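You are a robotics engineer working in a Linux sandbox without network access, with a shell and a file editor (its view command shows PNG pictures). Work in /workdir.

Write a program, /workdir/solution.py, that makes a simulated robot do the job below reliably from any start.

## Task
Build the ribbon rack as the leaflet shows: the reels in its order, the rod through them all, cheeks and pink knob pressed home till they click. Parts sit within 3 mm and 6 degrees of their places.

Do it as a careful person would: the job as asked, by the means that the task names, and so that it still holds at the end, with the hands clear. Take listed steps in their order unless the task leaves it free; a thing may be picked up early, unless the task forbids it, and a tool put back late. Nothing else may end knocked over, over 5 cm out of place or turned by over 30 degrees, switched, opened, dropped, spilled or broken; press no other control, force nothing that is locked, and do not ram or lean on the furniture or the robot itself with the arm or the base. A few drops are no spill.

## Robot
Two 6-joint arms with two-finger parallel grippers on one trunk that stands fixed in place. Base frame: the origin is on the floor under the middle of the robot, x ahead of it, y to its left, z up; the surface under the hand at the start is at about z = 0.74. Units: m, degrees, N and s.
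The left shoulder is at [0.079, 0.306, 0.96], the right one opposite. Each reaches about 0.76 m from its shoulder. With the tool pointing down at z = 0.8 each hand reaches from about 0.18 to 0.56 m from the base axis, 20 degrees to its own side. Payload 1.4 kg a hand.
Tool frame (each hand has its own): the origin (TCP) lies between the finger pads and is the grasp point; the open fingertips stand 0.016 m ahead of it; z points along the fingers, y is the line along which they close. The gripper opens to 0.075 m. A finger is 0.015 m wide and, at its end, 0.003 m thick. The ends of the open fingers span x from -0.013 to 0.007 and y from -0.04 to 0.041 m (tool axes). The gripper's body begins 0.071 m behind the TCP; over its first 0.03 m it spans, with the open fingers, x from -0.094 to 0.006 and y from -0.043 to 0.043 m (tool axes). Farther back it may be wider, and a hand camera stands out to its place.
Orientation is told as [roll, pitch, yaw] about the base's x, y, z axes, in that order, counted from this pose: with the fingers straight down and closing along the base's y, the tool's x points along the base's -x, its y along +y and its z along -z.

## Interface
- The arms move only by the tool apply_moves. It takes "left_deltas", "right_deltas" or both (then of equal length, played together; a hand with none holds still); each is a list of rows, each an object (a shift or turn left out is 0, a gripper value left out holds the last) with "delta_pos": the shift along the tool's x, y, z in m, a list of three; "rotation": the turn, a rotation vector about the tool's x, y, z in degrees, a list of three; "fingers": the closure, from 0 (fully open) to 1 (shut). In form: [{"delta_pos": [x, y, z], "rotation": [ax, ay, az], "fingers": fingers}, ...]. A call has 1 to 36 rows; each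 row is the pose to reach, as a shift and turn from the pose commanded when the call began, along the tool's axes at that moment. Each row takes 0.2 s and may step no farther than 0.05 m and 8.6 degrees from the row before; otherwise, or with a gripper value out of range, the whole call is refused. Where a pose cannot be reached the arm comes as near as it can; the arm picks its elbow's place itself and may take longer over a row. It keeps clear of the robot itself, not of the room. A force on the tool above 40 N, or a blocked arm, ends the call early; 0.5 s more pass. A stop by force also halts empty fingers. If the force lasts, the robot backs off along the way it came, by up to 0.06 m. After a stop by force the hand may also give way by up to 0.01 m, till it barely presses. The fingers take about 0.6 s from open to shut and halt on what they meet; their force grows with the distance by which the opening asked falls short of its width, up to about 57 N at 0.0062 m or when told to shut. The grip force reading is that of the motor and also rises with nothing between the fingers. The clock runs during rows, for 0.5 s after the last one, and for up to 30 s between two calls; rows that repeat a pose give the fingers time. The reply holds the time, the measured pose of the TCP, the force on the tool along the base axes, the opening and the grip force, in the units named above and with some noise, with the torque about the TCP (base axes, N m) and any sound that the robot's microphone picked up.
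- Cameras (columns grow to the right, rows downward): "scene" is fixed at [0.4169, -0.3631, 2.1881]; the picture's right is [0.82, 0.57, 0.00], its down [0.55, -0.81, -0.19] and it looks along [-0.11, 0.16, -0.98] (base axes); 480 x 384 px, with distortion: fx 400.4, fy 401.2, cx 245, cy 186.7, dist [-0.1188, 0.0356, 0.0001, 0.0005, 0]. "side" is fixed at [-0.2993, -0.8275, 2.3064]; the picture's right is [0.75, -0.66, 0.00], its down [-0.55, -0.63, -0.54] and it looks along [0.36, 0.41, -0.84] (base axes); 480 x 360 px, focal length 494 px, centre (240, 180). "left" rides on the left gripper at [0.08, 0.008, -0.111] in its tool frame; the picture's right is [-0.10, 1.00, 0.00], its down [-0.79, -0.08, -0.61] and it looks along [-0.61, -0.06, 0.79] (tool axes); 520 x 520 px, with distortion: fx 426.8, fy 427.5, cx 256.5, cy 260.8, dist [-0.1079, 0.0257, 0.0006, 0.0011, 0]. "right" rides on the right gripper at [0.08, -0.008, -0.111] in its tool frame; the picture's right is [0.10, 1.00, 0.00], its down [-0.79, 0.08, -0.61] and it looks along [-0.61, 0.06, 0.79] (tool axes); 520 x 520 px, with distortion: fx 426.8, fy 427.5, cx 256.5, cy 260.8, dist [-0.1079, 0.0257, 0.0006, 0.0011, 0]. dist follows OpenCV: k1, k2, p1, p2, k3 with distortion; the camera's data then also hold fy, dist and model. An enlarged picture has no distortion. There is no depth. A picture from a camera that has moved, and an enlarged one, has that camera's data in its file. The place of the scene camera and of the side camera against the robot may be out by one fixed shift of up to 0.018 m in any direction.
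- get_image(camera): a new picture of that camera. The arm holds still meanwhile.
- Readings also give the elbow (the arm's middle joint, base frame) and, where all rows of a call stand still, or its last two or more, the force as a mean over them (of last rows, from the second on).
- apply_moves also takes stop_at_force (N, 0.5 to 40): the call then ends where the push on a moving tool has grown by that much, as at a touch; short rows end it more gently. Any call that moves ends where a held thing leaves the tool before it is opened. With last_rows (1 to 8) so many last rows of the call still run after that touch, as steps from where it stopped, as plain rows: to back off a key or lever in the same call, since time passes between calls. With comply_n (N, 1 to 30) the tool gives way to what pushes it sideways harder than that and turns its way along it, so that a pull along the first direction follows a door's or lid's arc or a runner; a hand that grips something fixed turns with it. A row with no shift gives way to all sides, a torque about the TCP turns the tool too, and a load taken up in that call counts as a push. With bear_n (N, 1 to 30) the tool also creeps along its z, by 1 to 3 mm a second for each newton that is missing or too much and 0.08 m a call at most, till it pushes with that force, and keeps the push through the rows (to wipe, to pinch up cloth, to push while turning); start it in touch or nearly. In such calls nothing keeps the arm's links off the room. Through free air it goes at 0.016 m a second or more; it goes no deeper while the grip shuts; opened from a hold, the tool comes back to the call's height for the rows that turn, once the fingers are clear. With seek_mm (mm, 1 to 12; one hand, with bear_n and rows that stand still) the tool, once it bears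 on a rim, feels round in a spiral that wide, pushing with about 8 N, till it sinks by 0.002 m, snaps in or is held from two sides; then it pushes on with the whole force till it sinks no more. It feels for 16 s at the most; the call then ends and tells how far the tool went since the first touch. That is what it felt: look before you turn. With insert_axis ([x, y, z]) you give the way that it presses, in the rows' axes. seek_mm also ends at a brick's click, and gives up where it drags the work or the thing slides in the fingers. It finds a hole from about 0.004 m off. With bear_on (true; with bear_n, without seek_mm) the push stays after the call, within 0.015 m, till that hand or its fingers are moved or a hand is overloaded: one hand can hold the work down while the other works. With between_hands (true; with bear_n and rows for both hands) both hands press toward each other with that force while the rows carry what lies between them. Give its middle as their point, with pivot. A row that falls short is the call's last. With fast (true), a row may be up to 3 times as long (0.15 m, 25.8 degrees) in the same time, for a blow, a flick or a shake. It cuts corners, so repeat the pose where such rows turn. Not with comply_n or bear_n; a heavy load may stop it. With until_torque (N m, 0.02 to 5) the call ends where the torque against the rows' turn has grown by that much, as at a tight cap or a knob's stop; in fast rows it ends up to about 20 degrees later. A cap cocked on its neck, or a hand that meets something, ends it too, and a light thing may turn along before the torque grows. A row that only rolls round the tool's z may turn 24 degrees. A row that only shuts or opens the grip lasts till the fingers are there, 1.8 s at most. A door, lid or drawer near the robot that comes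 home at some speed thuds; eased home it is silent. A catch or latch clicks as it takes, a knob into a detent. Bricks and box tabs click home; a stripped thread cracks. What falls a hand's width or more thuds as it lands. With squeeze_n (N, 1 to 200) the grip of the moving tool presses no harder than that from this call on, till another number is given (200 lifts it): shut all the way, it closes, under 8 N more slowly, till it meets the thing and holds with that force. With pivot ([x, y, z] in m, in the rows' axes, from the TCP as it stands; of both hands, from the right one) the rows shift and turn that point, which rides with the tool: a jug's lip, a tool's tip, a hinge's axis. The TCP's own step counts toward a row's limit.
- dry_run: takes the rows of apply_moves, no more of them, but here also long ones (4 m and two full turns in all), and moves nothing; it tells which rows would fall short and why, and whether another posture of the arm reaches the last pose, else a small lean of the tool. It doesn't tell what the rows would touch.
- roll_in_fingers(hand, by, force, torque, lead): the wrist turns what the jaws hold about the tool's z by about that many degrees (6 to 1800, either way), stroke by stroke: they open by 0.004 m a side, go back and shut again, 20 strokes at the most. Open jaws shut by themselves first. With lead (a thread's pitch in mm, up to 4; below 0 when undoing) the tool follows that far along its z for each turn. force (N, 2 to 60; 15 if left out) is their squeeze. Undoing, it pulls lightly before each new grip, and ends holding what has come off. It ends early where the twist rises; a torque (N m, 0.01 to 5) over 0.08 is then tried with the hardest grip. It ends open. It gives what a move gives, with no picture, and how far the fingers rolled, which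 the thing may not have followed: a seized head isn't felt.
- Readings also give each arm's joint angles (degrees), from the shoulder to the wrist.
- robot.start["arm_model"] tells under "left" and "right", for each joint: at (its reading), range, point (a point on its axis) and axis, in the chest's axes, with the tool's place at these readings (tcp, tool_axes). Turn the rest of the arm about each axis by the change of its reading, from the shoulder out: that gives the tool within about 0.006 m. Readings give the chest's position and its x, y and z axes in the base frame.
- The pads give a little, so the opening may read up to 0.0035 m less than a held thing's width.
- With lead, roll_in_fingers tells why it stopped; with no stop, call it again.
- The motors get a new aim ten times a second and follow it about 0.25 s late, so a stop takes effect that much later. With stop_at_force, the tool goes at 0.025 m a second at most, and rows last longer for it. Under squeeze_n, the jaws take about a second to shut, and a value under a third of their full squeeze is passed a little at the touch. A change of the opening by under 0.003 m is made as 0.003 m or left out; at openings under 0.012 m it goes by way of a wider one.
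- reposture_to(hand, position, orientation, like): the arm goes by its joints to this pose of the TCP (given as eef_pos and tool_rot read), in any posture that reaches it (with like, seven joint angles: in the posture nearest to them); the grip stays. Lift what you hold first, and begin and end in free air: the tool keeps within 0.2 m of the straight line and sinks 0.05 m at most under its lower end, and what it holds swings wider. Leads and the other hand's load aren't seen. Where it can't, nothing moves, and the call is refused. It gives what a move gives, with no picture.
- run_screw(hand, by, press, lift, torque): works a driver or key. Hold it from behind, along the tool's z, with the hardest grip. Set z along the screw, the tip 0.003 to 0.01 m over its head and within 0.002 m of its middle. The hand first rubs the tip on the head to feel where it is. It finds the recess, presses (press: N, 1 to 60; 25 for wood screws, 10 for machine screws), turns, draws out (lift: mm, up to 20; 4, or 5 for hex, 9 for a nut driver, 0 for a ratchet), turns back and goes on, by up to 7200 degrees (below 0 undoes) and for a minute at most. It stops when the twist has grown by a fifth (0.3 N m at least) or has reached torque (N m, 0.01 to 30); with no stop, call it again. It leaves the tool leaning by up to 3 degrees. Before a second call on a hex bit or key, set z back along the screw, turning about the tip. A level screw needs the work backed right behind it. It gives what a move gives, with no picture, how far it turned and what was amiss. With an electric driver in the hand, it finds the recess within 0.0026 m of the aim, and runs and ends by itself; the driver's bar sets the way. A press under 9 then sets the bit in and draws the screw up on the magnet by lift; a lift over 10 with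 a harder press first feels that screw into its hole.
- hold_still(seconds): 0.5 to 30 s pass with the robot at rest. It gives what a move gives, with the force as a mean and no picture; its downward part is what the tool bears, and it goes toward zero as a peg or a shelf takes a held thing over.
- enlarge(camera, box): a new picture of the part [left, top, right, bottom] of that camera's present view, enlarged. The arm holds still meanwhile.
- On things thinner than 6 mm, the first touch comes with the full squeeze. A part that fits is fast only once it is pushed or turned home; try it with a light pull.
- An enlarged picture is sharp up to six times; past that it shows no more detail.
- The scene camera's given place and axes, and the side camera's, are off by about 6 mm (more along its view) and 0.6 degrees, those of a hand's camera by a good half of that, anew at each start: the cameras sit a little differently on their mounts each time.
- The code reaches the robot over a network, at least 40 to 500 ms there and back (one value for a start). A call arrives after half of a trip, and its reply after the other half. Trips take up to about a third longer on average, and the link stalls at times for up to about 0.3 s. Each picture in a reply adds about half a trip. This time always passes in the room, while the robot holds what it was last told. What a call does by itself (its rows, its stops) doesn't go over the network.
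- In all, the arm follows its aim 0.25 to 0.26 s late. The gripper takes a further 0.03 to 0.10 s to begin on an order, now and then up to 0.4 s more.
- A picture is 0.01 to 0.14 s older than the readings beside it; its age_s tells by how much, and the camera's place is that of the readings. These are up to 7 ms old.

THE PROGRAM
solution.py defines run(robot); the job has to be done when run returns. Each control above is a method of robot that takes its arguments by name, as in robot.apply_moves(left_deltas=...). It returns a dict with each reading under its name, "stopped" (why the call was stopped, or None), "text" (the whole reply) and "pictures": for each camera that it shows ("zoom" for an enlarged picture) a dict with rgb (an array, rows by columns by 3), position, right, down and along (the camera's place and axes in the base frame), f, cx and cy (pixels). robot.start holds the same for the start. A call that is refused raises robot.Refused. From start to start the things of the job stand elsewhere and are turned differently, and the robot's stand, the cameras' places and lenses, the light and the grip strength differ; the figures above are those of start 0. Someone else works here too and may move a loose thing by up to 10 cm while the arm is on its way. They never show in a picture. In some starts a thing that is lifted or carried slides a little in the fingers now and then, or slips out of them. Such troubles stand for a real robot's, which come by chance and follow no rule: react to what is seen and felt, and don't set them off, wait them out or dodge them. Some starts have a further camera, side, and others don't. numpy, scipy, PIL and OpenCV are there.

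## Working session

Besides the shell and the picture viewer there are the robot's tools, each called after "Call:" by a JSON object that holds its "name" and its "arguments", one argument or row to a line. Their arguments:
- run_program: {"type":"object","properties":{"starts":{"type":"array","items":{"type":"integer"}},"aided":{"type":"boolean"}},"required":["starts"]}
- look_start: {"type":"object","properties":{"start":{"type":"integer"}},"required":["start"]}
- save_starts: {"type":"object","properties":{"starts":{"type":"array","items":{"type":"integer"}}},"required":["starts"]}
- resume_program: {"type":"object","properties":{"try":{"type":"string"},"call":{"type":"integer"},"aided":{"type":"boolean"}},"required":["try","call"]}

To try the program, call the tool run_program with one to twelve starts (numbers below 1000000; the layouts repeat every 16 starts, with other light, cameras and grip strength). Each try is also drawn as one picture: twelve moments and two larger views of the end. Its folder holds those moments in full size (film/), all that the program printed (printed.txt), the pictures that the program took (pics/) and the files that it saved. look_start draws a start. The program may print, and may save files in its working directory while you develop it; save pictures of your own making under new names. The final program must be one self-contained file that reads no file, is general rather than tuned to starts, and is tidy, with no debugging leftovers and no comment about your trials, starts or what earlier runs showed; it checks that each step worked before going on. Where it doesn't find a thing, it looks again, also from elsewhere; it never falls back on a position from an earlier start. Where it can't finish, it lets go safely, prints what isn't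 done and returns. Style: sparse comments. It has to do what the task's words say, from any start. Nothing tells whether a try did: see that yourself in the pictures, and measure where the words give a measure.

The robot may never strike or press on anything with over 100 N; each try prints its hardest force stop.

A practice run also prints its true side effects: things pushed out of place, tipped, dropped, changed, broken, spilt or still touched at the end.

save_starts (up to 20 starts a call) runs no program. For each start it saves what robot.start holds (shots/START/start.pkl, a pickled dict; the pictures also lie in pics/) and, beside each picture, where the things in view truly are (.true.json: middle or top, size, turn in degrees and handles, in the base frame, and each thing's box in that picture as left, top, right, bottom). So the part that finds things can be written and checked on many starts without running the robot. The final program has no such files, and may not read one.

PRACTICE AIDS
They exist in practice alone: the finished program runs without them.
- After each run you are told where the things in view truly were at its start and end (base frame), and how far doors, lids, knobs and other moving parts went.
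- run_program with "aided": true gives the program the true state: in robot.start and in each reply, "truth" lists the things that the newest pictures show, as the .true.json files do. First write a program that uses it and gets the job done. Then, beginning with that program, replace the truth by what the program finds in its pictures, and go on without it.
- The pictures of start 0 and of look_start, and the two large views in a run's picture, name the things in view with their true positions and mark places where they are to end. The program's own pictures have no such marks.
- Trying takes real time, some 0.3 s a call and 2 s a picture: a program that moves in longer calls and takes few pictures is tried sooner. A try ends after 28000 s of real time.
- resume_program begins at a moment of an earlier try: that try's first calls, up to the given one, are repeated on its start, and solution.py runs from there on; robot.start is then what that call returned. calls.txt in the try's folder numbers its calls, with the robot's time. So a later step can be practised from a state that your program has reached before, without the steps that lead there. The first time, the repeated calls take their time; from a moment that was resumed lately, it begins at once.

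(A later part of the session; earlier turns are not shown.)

```bash
cd /workdir/dev; cat world.py find.py room.py
```

```text
# ---------------------------------------------------------------- what is where

FOUND = 0.45


def doubt(mm, degrees):
    return np.r_[np.broadcast_to(mm, 3) * MM, np.broadcast_to(degrees, 3) * DEG]


def upright(mm, degrees):
    return doubt((mm, mm, 0), (0, 0, degrees))


def round_part(mm, degrees):
    return doubt(mm, (degrees, 0, degrees))


class Thing:
    """A pose on a parent. Its six errors are part of the world's one Kalman filter."""

    def __init__(self, world, name, solids=(), parent=None, local=None, errors=np.zeros(6)):
        self.world, self.name, self.solids, self.parent = world, name, solids, parent
        self.local = pose() if local is None else local
        self.slot = slice(6 * len(world.things), 6 * len(world.things) + 6)
        self.support = None
        world.things.append(self)
        world.P = np.pad(world.P, (0, 6))
        self.loosen(errors)

    @property
    def T(self):
        return self.parent.T @ self.local if self.parent else self.local

    def on(self, other):
        return inv(other.T) @ self.T

    def children(self):
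        return [t for t in self.world.things if t.parent is self and t.solids]

    def motion(self):
        M = self.parent.motion() if self.parent else np.zeros((6, len(self.world.P)))
        M[:, self.slot] += adjoint(self.T)
        return M

    def motion_on(self, other):
        return adjoint(inv(self.T)) @ (self.motion() - other.motion())

    def shift(self, step):
        self.local = self.local @ nudge(step)

    def loosen(self, errors, in_parent=False):
        root = (adjoint(inv(self.local)) if in_parent else np.eye(6)) * errors
        self.world.P[self.slot, self.slot] += root @ root.T

    def put(self, parent, local, errors):
        self.parent, self.local = parent, local
        self.world.P[self.slot], self.world.P[:, self.slot] = 0, 0
        self.loosen(errors)

    def pass_to(self, parent, errors):
        A = np.eye(len(self.world.P))
        A[self.slot] = self.motion_on(parent)
        self.world.P = A @ self.world.P @ A.T
        self.parent, self.local = parent, self.on(parent)
        self.loosen(errors)


class World:
    def __init__(self):
        self.things, self.P = [], np.zeros((0, 0))
        self.random = np.random.default_rng(0)
        self.table = Thing(self, 'table', [Solid(box(both(1500), both(1500), (-30, 0)), 'table', tracked=False)],
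                           local=pose(Z * TABLE_Z), errors=doubt((0, 0, 4), 0))

    def shift(self, step):
        for thing in self.things:
            thing.shift(step[thing.slot])

    def state(self):
        return self.P.copy(), [dict(vars(thing)) for thing in self.things]

    def restore(self, state):
        self.P = state[0].copy()
        for thing, values in zip(self.things, state[1]):
            vars(thing).update(values)

    def bodies(self, camera, without):
        return [(t.solids, t.on(camera)) for t in self.things if t is not without and t.solids]

    def update(self, H, g):
        damp = np.linalg.inv(np.eye(len(H)) + self.P @ H)
        self.shift(damp @ self.P @ g)
        self.P = damp @ self.P
        self.P = (self.P + self.P.T) / 2

    def edges(self, view, thing, spacing=5):
        return Edges(view, thing.solids, thing.on(view.camera), self.bodies(view.camera, thing), view.camera.T[2, :3], spacing)

    def search(self, view, edges):
        """Tries many states that the filter still allows and returns the step to the one that fits best."""
        values, vectors = np.linalg.eigh(self.P)
        root = vectors * np.sqrt(np.maximum(values, 0))
        points, normals, moves, marks = [], [], [], []
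        for thing, e in edges.items():
            T = thing.on(view.camera)
            G = adjoint(T) @ thing.motion_on(view.camera) @ root
            points.append(apply(T, e.points))
            normals.append(e.place(T)[1])
            moves.append(G[:3] + np.cross(G[3:].T, points[-1][:, None]).transpose(0, 2, 1))
            marks.append(np.c_[e.change, e.vague, e.weight])
        some = self.random.permutation(sum(map(len, points)))[:260]
        points, normals, moves, marks = (np.concatenate(a)[some] for a in (points, normals, moves, marks))
        across = np.einsum('ni,nik->nk', offset_slopes(view, points, normals), moves)
        _, spread, ways = np.linalg.svd(across / np.sqrt(len(points)), full_matrices=False)
        count = min(8, (spread > 0.8).sum())
        if spread[0] < 1.5:
            return np.zeros(len(root))
        spread, ways = spread[:count], ways[:count]
        moves = (moves @ ways.T).astype(np.float32)
        best, width = np.zeros((1, count)), 1.5 * spread[0]
        while width > 1:
            scatter = np.minimum(1.5, width / spread)
            tries = self.random.normal(size=(int(np.clip(400 * np.sqrt(width), 500, 2500)), count)) * scatter
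            tries = np.vstack([best, tries + best[self.random.integers(len(best), size=len(tries))]])
            pixels = view.project(points[:, None].astype(np.float32) + (moves @ tries.T.astype(np.float32)).transpose(0, 2, 1))
            side = np.clip(width / 3, 1.5, 7) * normals[:, None]
            score = likeness(view.colours(pixels - side), view.colours(pixels + side), marks[:, :3], marks[:, 3] > 0)
            score = np.where(view.inside(pixels), score, 0.2)
            score = np.average(score, 0, marks[:, 4] * (1 - 0.6 * marks[:, 3])) - 0.002 * (tries ** 2).sum(1)
            best, width = tries[np.argsort(-score)[:12]], width / 2.5
        return root @ ways.T @ best[0]

    def measure(self, view, edges, reach):
        H, g = np.zeros_like(self.P), np.zeros(len(self.P))
        floor = np.diag(doubt(0.12, 0.1) ** 2)
        for thing, e in edges.items():
            T = thing.on(view.camera)
            _, normal, offset, worth = e.match(T, reach)
            J = e.slopes(T, normal)
            w = worth * e.weight / (1 + (offset / (0.3 * reach)) ** 2) / (0.4 * reach) ** 2
            A = J.T @ (J * w[:, None])
            soft, G = np.linalg.inv(np.eye(6) + A @ floor), thing.motion_on(view.camera)
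            H += G.T @ soft @ A @ G
            g += G.T @ soft @ J.T @ (w * offset)
        return H, g

    def track(self, view, group):
        """Fits a group of things to a picture. Each gets the share of its edges found, or None if it is out of view."""
        def visible(spacing):
            found = {t: self.edges(view, t, spacing) for t in group}
            return {t: e for t, e in found.items() if len(e.points) * spacing > 30}

        for thing in group:
            thing.support = None
        edges = visible(7)
        if not edges:
            return
        total = self.search(view, edges)
        self.shift(total)
        for reaches in ((7, 5, 4), (3, 2, 2)):
            edges = visible(4)
            for reach in reaches:
                H, g = self.measure(view, edges, reach)
                step = np.linalg.solve(np.eye(len(H)) + self.P @ H, self.P @ (g + H @ total)) - total
                self.shift(step)
                total = total + step
        for thing, e in edges.items():
            _, _, offset, worth = e.match(thing.on(view.camera), 2)
            clear = e.weight * np.where(e.vague, 0.1, 1) * view.inside(e.place(thing.on(view.camera))[0], 4)
            if clear.sum() > 8:
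                thing.support = np.average((np.abs(offset) < 1.5) & (worth > 0.25), weights=clear)
        H, g = self.measure(view, {t: e for t, e in edges.items() if (t.support or 0) > FOUND}, 2)
        self.shift(-total)
        self.update(H, g + H @ total)


# ---------------------------------------------------------------- finding things anywhere on the table

CELL = 3 * MM
AREA = np.array([[0.05, 0.95], [-0.85, 0.85]])


def hues(tones):
    """Logarithmic colours in which brightness, which shadows change, counts for less."""
    return np.ascontiguousarray(tones - 0.6 * tones.mean(-1, keepdims=True), np.float32)


def plan_view(view, height):
    """The picture as seen from straight above, rows along x and columns along y."""
    x, y = np.meshgrid(np.arange(*AREA[0], CELL), np.arange(*AREA[1], CELL), indexing='ij')
    seen = apply(inv(view.camera.T), np.stack([x, y, np.full_like(x, height)], -1))
    pixels = view.project(seen)
    return np.log(view.colours(pixels) + 8), view.inside(pixels) & (seen[..., 2] > 0.03)


def portrait(things, half):
    """The first of some things and the rest on it, drawn from above on the table."""
    steps = np.arange(-half, half + 1) * CELL
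    x, y = np.meshgrid(steps, steps, indexing='ij')
    rays = np.stack([x.ravel(), y.ravel(), np.full(x.size, -5.0)], -1)
    bodies = [(t.solids, pose(-5 * Z) @ t.on(things[0])) for t in things]
    depth, _, material = cast(bodies, rays / np.linalg.norm(rays, axis=1, keepdims=True))
    material[np.isinf(depth)] = MATERIALS.index('table')
    return TONES[material].reshape(x.shape + (3,)).astype(np.float32), np.isfinite(depth).reshape(x.shape)


def likely_place(view, thing, yaws):
    """The place where a thing that lies flat on the table fits a picture best, and how well."""
    top, known = plan_view(view, thing.world.table.T[2, 3] + 0.018)
    half = int(max(np.linalg.norm(s.points[:, :2], axis=1).max() for s in thing.solids) / CELL) + 5
    drawn, mask = portrait([thing] + thing.children(), half)
    drawn, mask = cv2.GaussianBlur(drawn, (0, 0), 1.2), cv2.dilate(mask.astype(np.uint8), np.ones((11, 11), np.uint8))
    top = cv2.copyMakeBorder(np.where(known[..., None], top, np.median(top[known], 0)), *[half] * 4, cv2.BORDER_REPLICATE)
    top, drawn, scores = hues(top), hues(drawn), []
    for yaw in yaws:
        M = cv2.getRotationMatrix2D((half, half), yaw, 1)
        turned, inside = (cv2.warpAffine(a, M, mask.shape) for a in (drawn, mask))
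        inside = inside.astype(np.float32)
        turned = (turned - turned[inside > 0].mean(0)) * inside[..., None]
        sums = cv2.filter2D(np.dstack([top, (top ** 2).sum(2)]), -1, inside)[half:-half, half:-half]
        energy = sums[..., 3] - (sums[..., :3] ** 2).sum(2) / inside.sum()
        own = (turned ** 2).sum()
        scores.append(cv2.matchTemplate(top, turned, cv2.TM_CCORR) / np.sqrt(own * np.maximum(energy, 0.3 * own)))
    k, i, j = np.unravel_index(np.argmax(scores), np.shape(scores))
    return flat(AREA[0, 0] + i * CELL, AREA[1, 0] + j * CELL, yaws[k] * DEG), scores[k][i, j]


def skin(solids, random):
    """Points spread over the outside of a body, with their normals and materials."""
    corners = np.concatenate([solid.points for solid in solids])
    found = []
    for eye in Rotation.random(60, random_state=random).apply(X):
        rays = random.uniform(corners.min(0), corners.max(0), (12, 3)) - eye
        rays /= np.linalg.norm(rays, axis=1, keepdims=True)
        depth, normals, material = cast([(solids, pose(-eye))], rays)
        hit = np.isfinite(depth)
        found.append((eye + rays[hit] * depth[hit, None], normals[hit], material[hit]))
    return [np.concatenate(column)[:: max(1, sum(len(f[0]) for f in found) // 250)] for column in zip(*found)]


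def carried(poses, points):
    """Points taken along by each of many poses."""
    poses = poses.astype(np.float32)
    return points.astype(np.float32) @ poses[:, :3, :3].transpose(0, 2, 1) + poses[:, None, :3, 3]


class Clues:
    """For each pixel and material: how much more it looks like that than like what is known to be there."""

    def __init__(self, view, part, relief):
        self.view, self.part, self.T = view, part, view.camera.T
        pixels = np.stack(np.meshgrid(np.arange(0, view.width, 2), np.arange(0, view.height, 2)), -1)
        rays = view.rays(pixels)
        depth, _, material = cast(part.world.bodies(view.camera, part), rays.reshape(-1, 3))
        self.depth, material = np.minimum(depth, 5).reshape(rays.shape[:2]), material.reshape(rays.shape[:2])
        self.ground = apply(self.T, rays * self.depth[..., None])
        seen, palette = hues(np.log(view.smooth[::2, ::2] + 8)), hues(TONES)
        within = relief.within[relief.index(self.ground)]
        palette += np.median((seen - palette[material])[within], 0) if within.any() else 0
        present = (material[..., None] == np.arange(len(palette))).astype(np.uint8)
        for k in np.flatnonzero(present[within].sum(0) > 300):
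            palette[k] = np.median(seen[within & (material == k)], 0)
        apart = np.linalg.norm(seen[:, :, None] - palette, axis=-1)
        usual = np.where(cv2.dilate(present, np.ones((3, 3), np.uint8)), apart, 0.4).min(-1)
        if not view.camera.parent:
            first = view.camera.overview
            change = seen - hues(np.log(first.colours(first.project(rays)) + 8))
            change = cv2.erode(np.linalg.norm(change - np.median(change, (0, 1)), axis=-1), np.ones((3, 3), np.uint8))
            usual = np.where(within, usual, np.minimum(usual, change))
        self.worth = np.tanh((usual[..., None] - apart) / 0.12)

    def spots(self, count):
        """Places on the known surfaces, the more of them where the picture looks like the part."""
        odds = cv2.GaussianBlur(self.worth[..., MATERIALS.index(self.part.solids[0].material)], (0, 0), 1.5).ravel()
        odds = np.maximum(odds, 0).astype(float) ** 3 + 1e-9
        return self.ground.reshape(-1, 3)[self.part.world.random.choice(len(odds), count, p=odds / odds.sum())]

    def score(self, poses):
        points, normals, materials = self.part.skin
        poses = inv(self.T) @ poses
        seen = carried(poses, points)
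        reach, pixels = np.linalg.norm(seen, axis=-1), self.view.project(seen)
        facing = np.maximum(-((normals @ poses[:, :3, :3].transpose(0, 2, 1)) * seen).sum(-1) / reach, 0)
        inside = self.view.inside(pixels, 1)
        u, v = np.moveaxis(np.rint(pixels * inside[..., None] / 2).astype(int), -1, 0)
        return 4 * np.mean(facing * inside * (reach < self.depth[v, u] + 5 * MM) * self.worth[v, u, materials], 1)


def resting_pose(part, clues, relief, spots):
    """The pose near some spots in which a part, lying on what is there, best explains the clues; and how well."""
    random, middle = part.world.random, part.skin[0].mean(0)
    outside, size = np.vstack([part.skin[0], part.points[::3]]), np.linalg.norm(part.skin[0] - middle, axis=1).max()

    def stirred(poses, turns, shifts):
        poses[:, :3, :3] = Rotation.from_rotvec(turns).as_matrix() @ poses[:, :3, :3]
        poses[:, :3, 3] += shifts
        return poses

    poses = np.array(part.kind.rests + [pose()])[random.integers(len(part.kind.rests) + 1, size=len(spots))]
    turns = random.uniform(-np.pi, np.pi, (len(spots), 1)) * Z + random.normal(size=spots.shape) * (random.random((len(spots), 1)) < 0.3)
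    poses = stirred(poses, turns, spots - poses[:, :3, 3])
    for width in (9, 6, 4, 3, 2, 1.5, 1, 0):
        points = carried(poses, outside - middle)
        poses[:, 2, 3] += (relief.top[relief.index(points)] - points[..., 2]).max(1)
        scores = np.mean([clue.score(poses @ pose(-middle)) for clue in clues], 0)
        order = np.argsort(3 * poses[:, 2, 3] - scores)[:int(12 * width) + 1]
        if not width:
            return poses[order[0]] @ pose(-middle), scores[order[0]]
        turns, shifts = random.normal(size=(2, 1200, 3)) * width * MM
        turns[::2, :2] = 0
        poses = np.concatenate([poses[order], stirred(poses[random.choice(order, 1200)], turns / size, shifts)])


# ---------------------------------------------------------------- room for the hands

GRID = 1.5 * MM


def cells(points):
    return np.rint((points[..., :2] - AREA[:, 0]) / GRID).astype(np.int32)


def wire(solids, spacing):
    """Points along the edges of solids."""
    return np.concatenate([np.linspace(a, b, int(np.linalg.norm(b - a) / (spacing * MM)) + 2)
                           for solid in solids for a, b in solid.ends])


@lru_cache(maxsize=None)
def hand_points(gap):
    fingers = hand_solids(gap, 1)[:6]
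    body = [Solid(box((-100, 12), both(max(54, gap / 2 + 31)), (-95, -58)), 'hand'),
            Solid(box((0, 112), both(28), (-148, -100)), 'hand'), Solid(box((-90, 2), both(46), (-215, -95)), 'hand')]
    points = np.vstack([wire(fingers[::3], 3), wire(fingers, 9), wire(body, 14)])
    return np.unique(points.round(4), axis=0).astype(np.float32)


class Relief:
    """The height of all that stands on the table. Beyond the work place it rises, for the leaflet."""

    def __init__(self, table, things, outline):
        x, y = np.meshgrid(*(np.arange(*span, GRID) for span in AREA), indexing='ij')
        walls = ConvexHull(outline).equations
        outside = [a * x + b * y + c for a, b, c in walls]
        self.within = np.max(outside, 0) < 0.005
        beyond = np.max([out for out, wall in zip(outside, walls) if wall[0] > 0.7], 0)
        self.top = (table + 1.4 * np.maximum(beyond - 0.03, 0)).astype(np.float32)
        for thing in things:
            for solid in thing.solids:
                corners = np.maximum(cells(apply(thing.T, solid.points)), 0)
                part = tuple(slice(low, high + 1) for low, high in zip(corners.min(0), corners.max(0)))
                a, b, c, d = (solid.planes @ inv(thing.T)).T[..., None, None]
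                z = -(a * x[part] + b * y[part] + d) / np.where(np.abs(c) < 1e-6, 1e-6, c)
                top, bottom = np.where(c > -1e-6, z, np.inf).min(0), np.where(c > -1e-6, -np.inf, z).max(0)
                self.top[part] = np.maximum(self.top[part], np.where(top > bottom, top, 0))
        self.widened = [self.widen(margin) + margin * MM for margin in (1.5, 3, 6)]

    def widen(self, mm, image=None):
        size = 2 * round(mm * MM / GRID) + 1
        return cv2.dilate(self.top if image is None else image, cv2.getStructuringElement(cv2.MORPH_ELLIPSE, (size, size)))

    def index(self, points):
        return tuple(np.moveaxis(np.clip(cells(points), 0, np.array(self.top.shape) - 1), -1, 0))

    def crowding(self, poses, points):
        """The cost of how near these points come to anything, for each pose."""
        points = carried(poses, points)
        index = self.index(points)
        touched = [(points[..., 2] < heights[index]).any(1) for heights in self.widened]
        return np.select(touched, [np.inf, 4, 1], 0)


# ---------------------------------------------------------------- ways to hold a part

def grip(yaw=0, lean=0):
    """Fingers down, turned by yaw and leant away from the camera."""
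    return spin(Z, yaw) @ spin(Y, -lean) @ pose(rotation=DOWNWARD)


def fan(middle, yaws, width, depths, leans=range(-180, 180, 5)):
    """Grips round one closing axis as (pose, width, cost); depths tell what holding further back costs."""
    return [(at(*middle) @ grip(yaw, lean) @ at(z=-depth), width, cost)
            for yaw in yaws for lean in leans for depth, cost in depths.items()]


class Kind:
    """How a part can be held, which turns leave it as it is, and how it lies on a flat top."""

    def __init__(self, grips, spins=(0,), flips=False, rests=()):
        self.grips, self.widths, self.costs = (np.array(column) for column in zip(*grips))
        self.spins = np.array([spin(Y, angle) for angle in spins])
        self.holds = self.spins[:, None] @ self.grips
        self.flips = [(pose(), 0)] + [(spin(Z, 180), 2.5)] * flips
        self.rests, self.seating = rests, 0
        self.slack = round_part(1, 1.5) if len(spins) > 1 else doubt(1, 1.5)


ROUND = range(0, 360, 10)
CHEEK = Kind(fan((0, 0, 6), (0, 180), 9.8, {0: 0, 6: 1}) + fan((0, 0, -9), (90, -90), 48, {0: 1.5, 6: 1.5, 13: 2.5}), flips=True,
             rests=[at(z=4.9) @ spin(X, a) for a in (90, -90)] + [at(z=24) @ spin(Y, a) for a in (90, -90)])
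REEL = Kind(fan((0, 0, 0), (90,), 51, {6: 0}), ROUND, flips=True, rests=[at(z=15.1) @ spin(X, a) for a in (90, -90)])
ROD = Kind(fan((0, 7, 0), (90,), 24, {5: 0, 8: 1}) + fan((0, -100, 0), (90,), 10, {5: 0, 12: 1}), ROUND,
           rests=[at(z=11.7) @ spin(X, 1.9)])
# The rod is set in only with its tip in the view of the hand's camera.
ROD.seating = np.where((ROD.grips[:, 1, 0] > 0) & (ROD.grips[:, 1, 2] < -0.4) & (ROD.widths > 20), 0, np.inf)
KNOB = Kind(fan((0, -4, 0), (90,), 24, {3: 0, 8: 1}), ROUND, rests=[at(z=12)] + [at(z=12) @ spin(X, a) for a in (90, -90)])


def rate(hand, tools, gaps, ways, relief=None):
    """The cost of each tool pose, from which the hand must also be able to go the given ways."""
    lean, slope = -np.arcsin(np.clip(tools[..., 2, 0], -1, 1)) / DEG, np.abs(tools[..., 2, 1])
    cost = np.where((tools[..., 2, 2] < -0.5) & (slope < 0.6), ((lean - 15) / 30) ** 2 + (slope / 0.25) ** 2, np.inf)
    able = np.isfinite(cost)
    cost[able] += np.max([hand.strain(pose(way) @ tools[able]) for way in [0 * Z] + ways], 0)
    if relief:
        for gap in np.unique(gaps):
            able = np.isfinite(cost) & (gaps == gap)
            cost[able] += relief.crowding(tools[able], hand_points(float(gap)))
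    return cost


def opened(width):
    return np.minimum(width + 20, OPENING)
```

```bash
cd /workdir/dev; cat geo.py shapes.py see.py kin.py
```

```text
from functools import lru_cache

import numpy as np
import cv2
from scipy.spatial import ConvexHull
from scipy.spatial.transform import Rotation

MM = 0.001
DEG = np.pi / 180
X, Y, Z = np.eye(3)


# ---------------------------------------------------------------- geometry

def unit(v):
    return np.asarray(v, float) / np.linalg.norm(v)


def turn(vector):
    return cv2.Rodrigues(np.asarray(vector, float))[0]


def turn_of(matrix):
    return Rotation.from_matrix(matrix[:3, :3]).as_rotvec()


def pose(position=(0, 0, 0), rotation=None):
    T = np.eye(4)
    T[:3, 3] = position
    if rotation is not None:
        T[:3, :3] = rotation
    return T


def inv(T):
    return pose(-T[:3, :3].T @ T[:3, 3], T[:3, :3].T)


def apply(T, points):
    return np.asarray(points, float) @ T[:3, :3].T + T[:3, 3]


def spin(axis, degrees):
    return pose(rotation=turn(unit(axis) * degrees * DEG))


def flat(x, y, yaw, z=0.0):
    return pose((x, y, z), turn(Z * yaw))


def yaw_of(T):
    return np.arctan2(T[1, 0] - T[0, 1], T[0, 0] + T[1, 1])


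def nudge(step):
    return pose(step[:3], turn(step[3:]))


def gap_of(A, B):
    """Shift and turn from pose A to pose B, along A's axes."""
    D = inv(A) @ B
    return np.r_[D[:3, 3], turn_of(D)]


def adjoint(T):
    R = T[:3, :3]
    return np.block([[R, np.cross(T[:3, 3], R.T).T], [np.zeros((3, 3)), R]])


def at(x=0.0, y=0.0, z=0.0):
    return pose(np.array([x, y, z]) * MM)


def square_up(matrix):
    U, _, V = np.linalg.svd(matrix)
    return U @ V


class Solid:
    """A convex piece of one material, less any convex holes."""

    def __init__(self, points, material, holes=(), tracked=True):
        self.points = np.asarray(points, float) * MM
        self.material, self.holes, self.tracked = material, holes, tracked
        hull = ConvexHull(self.points)
        planes = hull.equations
        self.planes = planes[np.unique(planes.round(5) + 0.0, axis=0, return_index=True)[1]]
        ends, normals = [], []
        for i, (corners, around) in enumerate(zip(hull.simplices, hull.neighbors)):
            for k, j in enumerate(around):
                if j > i and planes[i, :3] @ planes[j, :3] < 0.9999:
                    ends.append(self.points[np.delete(corners, k)])
                    normals.append([planes[i, :3], planes[j, :3]])
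        self.ends, self.normals = np.array(ends), np.array(normals)
        self.sharp = (self.normals[:, 0] * self.normals[:, 1]).sum(1) < 0.85
        self.centre = (self.points.min(0) + self.points.max(0)) / 2
        self.radius = np.linalg.norm(self.points - self.centre, axis=1).max()

    def span(self, eye, rays):
        rate = rays @ self.planes[:, :3].T
        rate[np.abs(rate) < 1e-12] = 1e-12
        t = -(self.planes[:, :3] @ eye + self.planes[:, 3]) / rate
        enter, leave = np.where(rate < 0, t, -np.inf), np.where(rate > 0, t, np.inf)
        return enter.max(1), leave.min(1), self.planes[enter.argmax(1), :3], self.planes[leave.argmin(1), :3]

    def cast(self, eye, rays):
        near, far, normal, _ = self.span(eye, rays)
        for hole in self.holes:
            h_near, h_far, _, h_normal = hole.span(eye, rays)
            inside = (h_near <= near + 1e-6) & (near < h_far)
            near = np.where(inside, h_far, near)
            normal = np.where(inside[:, None], -h_normal, normal)
        return np.where((near < far - 1e-6) & (near > 0), near, np.inf), normal

    def outline(self, eye):
        facing = ((eye - self.ends[:, :1]) * self.normals).sum(2) > 0
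        keep = np.where(self.sharp, facing.any(1), facing[:, 0] != facing[:, 1])
        return np.concatenate([self.ends[keep]] + [h.ends[h.sharp] for h in self.holes])


def box(x, y, z):
    return [(a, b, c) for a in x for b in y for c in z]


def slab(profile, y):
    """An x-z profile drawn out along y."""
    return [(a, b, c) for a, c in profile for b in y]


def lathe(profile, sides=32):
    """A profile of (y, radius) turned about y."""
    angles = np.arange(sides) * 2 * np.pi / sides
    return [(r * np.cos(a), y, r * np.sin(a)) for y, r in profile for a in angles]


def both(half):
    return -half, half
# ---------------------------------------------------------------- the kit, in mm
# Axes of the base and the boards: x away from the robot, y to the left, z up from the table.
# Every part has its origin on the rod's axis, which is its y.

COLOURS = {'table': (185, 168, 135), 'felt': (92, 100, 110), 'pine': (200, 160, 105), 'walnut': (115, 75, 52),
           'ruler': (215, 195, 100), 'pink': (200, 85, 115), 'card': (200, 195, 180), 'hand': (48, 48, 48),
           'red': (175, 40, 42), 'yellow': (205, 160, 35), 'green': (55, 130, 65), 'blue': (50, 100, 175),
           'purple': (115, 60, 150), 'unknown': (170, 160, 140), 'masked': (128, 128, 128)}
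MATERIALS = list(COLOURS)
TONES = np.log(np.array(list(COLOURS.values())) + 8.0)

TABLE_Z = 0.74
ORDER = ['red', 'yellow', 'green', 'blue', 'purple']
AXIS_Z, SLOT_Y, PITCH = 51, 89, 33.9
CRADLES = {'red': (60, -75), 'purple': (60, 0), 'green': (60, 75), 'yellow': (-60, -40), 'blue': (-60, 40)}


def shifted(points, x=0, y=0, z=0):
    return np.array(points, float) + [x, y, z]


def bore(y0, y1, radius, material):
    return Solid(lathe([(min(y0, y1) - 0.001, radius), (max(y0, y1) + 0.001, radius)], 20), material)


def base_solids():
    slots = [Solid(box(both(13.3), (s * 83.7, s * 94.3), (7, 20.001)), 'walnut') for s in (-1, 1)]
    wedges = [slab([(s * 7.7, 20), (s * 21, 30.8), (s * 25.2, 30.8), (s * 25.2, 20)], both(83.4)) for s in (-1, 1)]
    dividers = [shifted(box(both(20), both(1.5), (20, 39)), y=k * PITCH) for k in (-1.5, -0.5, 0.5, 1.5)]
    return [Solid(box(both(55), both(115), (3, 20)), 'walnut', slots),
            Solid(box((-51, -37), both(101.5), (20, 20.2)), 'ruler')] + [Solid(p, 'walnut') for p in wedges + dividers]


def board_solids():
    return [Solid(box(both(135), both(135), (0, 8)), 'pine'), Solid(box(both(130), both(130), (8, 8.3)), 'felt')]


def frame_board_solids():
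    slots = [Solid(shifted(box(both(13.8), both(5.8), (9, 22.301)), 60, y), 'walnut') for y in (-50, 50)]
    return board_solids() + [Solid(box((30, 90), both(85), (8, 22.3)), 'walnut', slots),
                             Solid(box((-25, 1), (-75, -45), (8, 16)), 'walnut', tracked=False)] + \
        [Solid(shifted(box(both(10), both(5), (8, 32)), -90, y), 'walnut') for y in (-75, 60)]


def reel_board_solids():
    solids = board_solids()
    for x, y in CRADLES.values():
        for s in (-1, 1):
            solids += [Solid(shifted(box(both(23), (s * 15.5, s * 18.7), (8, 26)), x, y), 'walnut'),
                       Solid(shifted(box((s * 17, s * 25), both(15.5), (8, 18)), x, y), 'walnut', tracked=False)]
    return solids


def cheek_solids():
    arc = [(24 * np.cos(a), 21 * np.sin(a)) for a in np.linspace(0, np.pi, 11)]
    return [Solid(slab(arc + [(-24, -31), (24, -31)], both(4.9)), 'pine', [bore(-4.9, 4.9, 6, 'pine')]),
            Solid(box(both(13), both(4.9), (-43, -31)), 'pine')]


def reel_solids(colour):
    def disc(y0, y1, radius, material, hole):
        return Solid(lathe([(y0, radius), (y1, radius)]), material, [bore(y0, y1, hole, material)])
    return [disc(-13.4, 13.4, 25.5, colour, 8)] + \
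        [solid for s in (-1, 1) for solid in (disc(s * 13.4, s * 15, 26, 'card', 8), disc(s * 15, s * 15.1, 21, colour, 12.5))]


def rod_solids():
    return [Solid(lathe([(-216.5, 2), (-207.5, 5), (-10.5, 5)], 20), 'pine'),
            Solid(lathe([(-10.5, 10.5), (-9, 12), (7.5, 12), (10.5, 9)], 24), 'pine')]


def knob_solids():
    return [Solid(lathe([(-12, 9.6), (-9.5, 12), (9.5, 12), (12, 9.6)], 24), 'pink', [bore(-5, 12, 5.5, 'pink')])]


@lru_cache(maxsize=None)
def hand_solids(gap, mirror):
    """The gripper in its tool frame; only the fingers' outlines are exact."""
    rings = [box((-6.2, 5.8), (0, 2.8), (16,)), box((-26.2, 5.9), (0, 7.5), (-10.8,)),
             box((-72, 6.4), (5, 23.5), (-50.6,)), box((-86.7, 6.6), (4.6, 24.7), (-61.5,))]
    fingers = [Solid(shifted(a + b, y=gap / 2) * [1, s, 1], 'hand') for s in (-1, 1) for a, b in zip(rings, rings[1:])]
    return fingers + [Solid(shifted(box((-20, 4.6), (-35.1, 24.7), (-69, -61.9)), y=gap / 2) * [1, mirror, 1], 'hand'),
                      Solid(box((-94, -2.2), both(48), (-90, -69)), 'hand', tracked=False),
                      Solid(box((-80, -8), both(36), (-200, -90)), 'masked', tracked=False)]




# ---------------------------------------------------------------- seeing

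class View:
    """A picture with its lens; T is the camera's place as the robot reports it."""

    def __init__(self, picture, camera=None):
        self.camera = camera
        self.rgb = np.asarray(picture['rgb'])
        self.height, self.width = self.rgb.shape[:2]
        self.f = np.array([picture['f'], picture.get('fy', picture['f'])], float)
        self.c = np.array([picture['cx'], picture['cy']], float) - 0.5
        self.dist = np.array(picture.get('dist', np.zeros(5)), float)
        self.T = pose(picture['position'], square_up(np.array([picture[k] for k in ('right', 'down', 'along')]).T))
        self.smooth = cv2.GaussianBlur(self.rgb.astype(np.float32), (0, 0), 0.8)

    def project(self, points):
        """Pixels of points given in the camera's frame."""
        x, y = np.moveaxis(points[..., :2] / np.maximum(points[..., 2:], 1e-3), -1, 0)
        k1, k2, p1, p2, _ = self.dist
        r2 = np.minimum(x * x + y * y, 1.5)
        gain = 1 + k1 * r2 + k2 * r2 * r2
        return np.stack([x * gain + 2 * p1 * x * y + p2 * (r2 + 2 * x * x),
                         y * gain + 2 * p2 * x * y + p1 * (r2 + 2 * y * y)], -1) * self.f + self.c

    def rays(self, pixels):
        pixels = np.asarray(pixels, float)
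        points = np.concatenate([(pixels - self.c) / self.f, np.ones(pixels.shape[:-1] + (1,))], -1)
        for _ in range(6):
            points[..., :2] += (pixels - self.project(points)) / self.f
        return points / np.linalg.norm(points, axis=-1, keepdims=True)

    def inside(self, pixels, margin=0):
        return ((pixels >= margin) & (pixels <= np.array([self.width, self.height]) - 1 - margin)).all(-1)

    def colours(self, pixels):
        grid = pixels.reshape(len(pixels), -1, 2).astype(np.float32)
        found = cv2.remap(self.smooth, grid[..., 0], grid[..., 1], cv2.INTER_LINEAR, borderMode=cv2.BORDER_REPLICATE)
        return found.reshape(pixels.shape[:-1] + (3,))


def cast(bodies, rays):
    """Depth, normal and material met by rays; bodies are (solids, pose in the camera's frame)."""
    depth, normals = np.full(len(rays), np.inf), np.zeros((len(rays), 3))
    material = np.full(len(rays), MATERIALS.index('unknown'))
    for solids, T in bodies:
        eye, local = inv(T)[:3, 3], rays @ T[:3, :3]
        for solid in solids:
            to = solid.centre - eye
            near = np.flatnonzero(to @ to - (local @ to) ** 2 < solid.radius ** 2)
            if len(near):
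                t, normal = solid.cast(eye, local[near])
                first = t < depth[near]
                hit = near[first]
                depth[hit], normals[hit] = t[first], normal[first] @ T[:3, :3].T
                material[hit] = MATERIALS.index(solid.material)
    return depth, normals, material


def likeness(before, after, change, vague):
    """How much the steps between two colours are like the expected ones, from 0 to 1; one row for each edge point."""
    step = np.log((after + 8) / (before + 8))
    size = np.sqrt(np.einsum('nkc,nkc->nk', step, step))
    match = np.einsum('nkc,nc->nk', step, change.astype(np.float32)) / np.maximum(size, 1e-6)
    size = size * np.where(vague[:, None], 0.7, np.clip((match - 0.1) / 0.6, 0, 1))
    return size ** 2 / (size ** 2 + 0.14 ** 2)


def offset_slopes(view, points, normals):
    n = normals * view.f
    return np.c_[n, -(n * points[:, :2]).sum(1) / points[:, 2]] / points[:, 2:]


class Edges:
    """Points on the edges of one body that should show in a view, with the change of colour across each."""

    def __init__(self, view, solids, T, others, up, spacing=5):
        self.view = view
        eye = inv(T)[:3, 3]
        ends = np.concatenate([s.outline(eye) for s in solids if s.tracked])
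        seen = apply(T, ends)
        ahead = (seen[..., 2] > 0.01).any(1)
        ends, seen = ends[ahead], seen[ahead]
        length = np.linalg.norm(np.cross(seen[:, 0], seen[:, 1]), axis=1) / (seen.mean(1) ** 2).sum(1) * view.f[0]
        total = np.cumsum(np.minimum(length, 4000))
        marks = np.arange(spacing / 2, total[-1] if len(total) else 0, spacing)
        index = np.searchsorted(total, marks)
        part = (total[index] - marks) / np.minimum(length, 4000)[index]
        tangent = ends[index, 1] - ends[index, 0]
        points = ends[index, 0] + tangent * part[:, None]
        seen = apply(T, points)
        keep = view.inside(view.project(seen), -40) & (seen[:, 2] > 0.02)
        self.points, self.tangent, seen = points[keep], tangent[keep], seen[keep]
        pixels, normal = self.place(T)
        reach = np.linalg.norm(seen, axis=1)
        sides = view.rays(pixels + np.array([-0.3, 0.3, -2.5, 2.5])[:, None, None] * normal)
        depth, normals, material = (a.reshape(4, len(pixels), *a.shape[1:])
                                    for a in cast([(solids, T)] + others, sides.reshape(-1, 3)))
        shade = np.log(0.62 + 0.38 * normals @ up)
        tone = TONES[material] + shade[..., None]
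        slack = 0.3 * MM + 2.5 * reach / view.f[0]
        keep = (np.abs(depth[:2] - reach) < slack).any(0) & (depth[:2] > reach - 3 * slack).all(0)
        keep &= (material[0] != material[1]) | ((normals[0] * normals[1]).sum(1) < 0.85)
        plain = TONES[material]
        keep &= (np.linalg.norm(plain[:2] - plain[2:], axis=2) <= 0.4 * np.linalg.norm(plain[0] - plain[1], axis=1)).all(0)
        keep &= (material != MATERIALS.index('masked')).all(0)
        change = tone[1] - tone[0]
        size = np.linalg.norm(change, axis=1)
        vague = (material[:2] == MATERIALS.index('unknown')).any(0) | (size < 0.25)
        self.points, self.tangent = self.points[keep], self.tangent[keep]
        self.change = (change / np.maximum(size, 1e-6)[:, None])[keep]
        self.vague = vague[keep]
        self.weight = np.where(material[0] != material[1], 1.0, 0.6)[keep]

    def place(self, T):
        pixels = self.view.project(apply(T, self.points))
        along = self.view.project(apply(T, self.points + 0.01 * self.tangent)) - pixels
        along /= np.maximum(np.linalg.norm(along, axis=1, keepdims=True), 1e-9)
        return pixels, along[:, ::-1] * [-1, 1]

    def match(self, T, reach):
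        """For each point: its pixel, its normal, the offset to the nearest fitting edge and that edge's worth."""
        pixels, normal = self.place(T)
        steps = np.arange(-reach - 2, reach + 3)
        line = pixels[:, None] + steps[None, :, None] * normal[:, None]
        side = 1.2 * normal[:, None, ::-1] * [-1, 1]
        colours = sum(self.view.colours(line + k * side) for k in (-1, 0, 1)) / 3
        slope = np.linalg.norm(colours[:, 2:] - colours[:, :-2], axis=2)
        worth = likeness(colours[:, :-4], colours[:, 4:], self.change, self.vague)
        left, middle, right = slope[:, :-2], slope[:, 1:-1], slope[:, 2:]
        worth = worth * ((middle >= left) & (middle >= right) & self.view.inside(line[:, 2:-2], 2))
        best = (worth * middle ** 0.5 * np.exp(-(steps[2:-2] / (1.1 * reach)) ** 2)).argmax(1)
        a, b, c, worth = (v[np.arange(len(best)), best] for v in (left, middle, right, worth))
        offset = best - reach + np.clip(0.5 * (c - a) / np.maximum(2 * b - a - c, 1e-6), -0.5, 0.5)
        return pixels, normal, offset, worth

    def slopes(self, T, normal):
        """Change of each point's offset with a small shift and turn of the body."""
        across = offset_slopes(self.view, apply(T, self.points), normal) @ T[:3, :3]
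        return np.c_[across, np.cross(self.points, across)]


# ---------------------------------------------------------------- the arm's geometry

JOINTS = [0, 1, 3, 4, 5, 6]
DOWNWARD = np.diag([-1.0, 1.0, -1.0])


class Chain:
    def __init__(self, model, chest):
        self.rest = np.radians(model['at'])[JOINTS]
        self.limits = np.radians(model['range'])[JOINTS]
        self.points = apply(chest, np.array(model['point'])[JOINTS])
        self.axes = np.array([chest[:3, :3] @ unit(model['axis'][j]) for j in JOINTS])
        self.tool = chest @ pose(model['tcp'], square_up(np.array(model['tool_axes']).T))
        tool, axes, points = self.frames(np.radians([0, 0, 0, 0, 90, 0]))
        wrist = np.r_[points[5, :2], points[4, 2]]
        self.wrist = apply(inv(tool), wrist)
        self.senses = np.sign([axes[0, 2], axes[4, 0], axes[5, 2]])
        self.pillar = points[0]
        self.links = np.diff(np.vstack([points[:4], wrist]), axis=0) @ (Z + 1j * X)

    def frames(self, q):
        R, t, axes, points = np.eye(3), np.zeros(3), np.empty((6, 3)), np.empty((6, 3))
        for j in range(6):
            axes[j], points[j] = R @ self.axes[j], R @ self.points[j] + t
            R = R @ turn(self.axes[j] * (q[j] - self.rest[j]))
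            t = points[j] - R @ self.points[j]
        return pose(t, R) @ self.tool, axes, points

    def forward(self, q):
        return self.frames(q)[0]

    def reach(self, q):
        return (self.links @ np.exp(1j * np.cumsum(np.r_[0, q[1:4]]))).imag

    def jacobian(self, q):
        T, axes, points = self.frames(q)
        return np.cross(axes, T[:3, 3] - points).T

    def solve(self, goal):
        q = self.postures(goal)
        return 2 * q - self.postures(self.forward(q))

    def postures(self, goals):
        """Joint angles for many poses at once, elbow up. Out of reach, the elbow comes out straight."""
        wrist = goals[..., :3, :3] @ self.wrist + goals[..., :3, 3] - self.pillar
        heading = np.arctan2(wrist[..., 1], wrist[..., 0])
        c, s = np.cos(heading)[..., None], np.sin(heading)[..., None]
        ahead, aside = c * goals[..., 0, :3] + s * goals[..., 1, :3], c * goals[..., 1, :3] - s * goals[..., 0, :3]
        pitch = np.arctan2(ahead[..., 2], goals[..., 2, 2]) % (2 * np.pi)
        shoulder, upper, fore, last = self.links
        span = wrist[..., 2] + 1j * np.hypot(wrist[..., 0], wrist[..., 1]) - shoulder - last * np.exp(1j * pitch)
        bend = np.arccos(np.clip((abs(span) ** 2 - abs(upper) ** 2 - abs(fore) ** 2) / abs(2 * upper * fore), -1, 1))
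        elbow = bend - np.angle(fore / upper)
        lift = np.angle(span / (upper + fore * np.exp(1j * elbow)))
        return np.stack([self.senses[0] * heading, lift, elbow, pitch - lift - elbow,
                         np.pi / 2 - self.senses[1] * np.arcsin(np.clip(aside[..., 2], -1, 1)),
                         self.senses[2] * np.arctan2(aside[..., 0], aside[..., 1])], -1)
```

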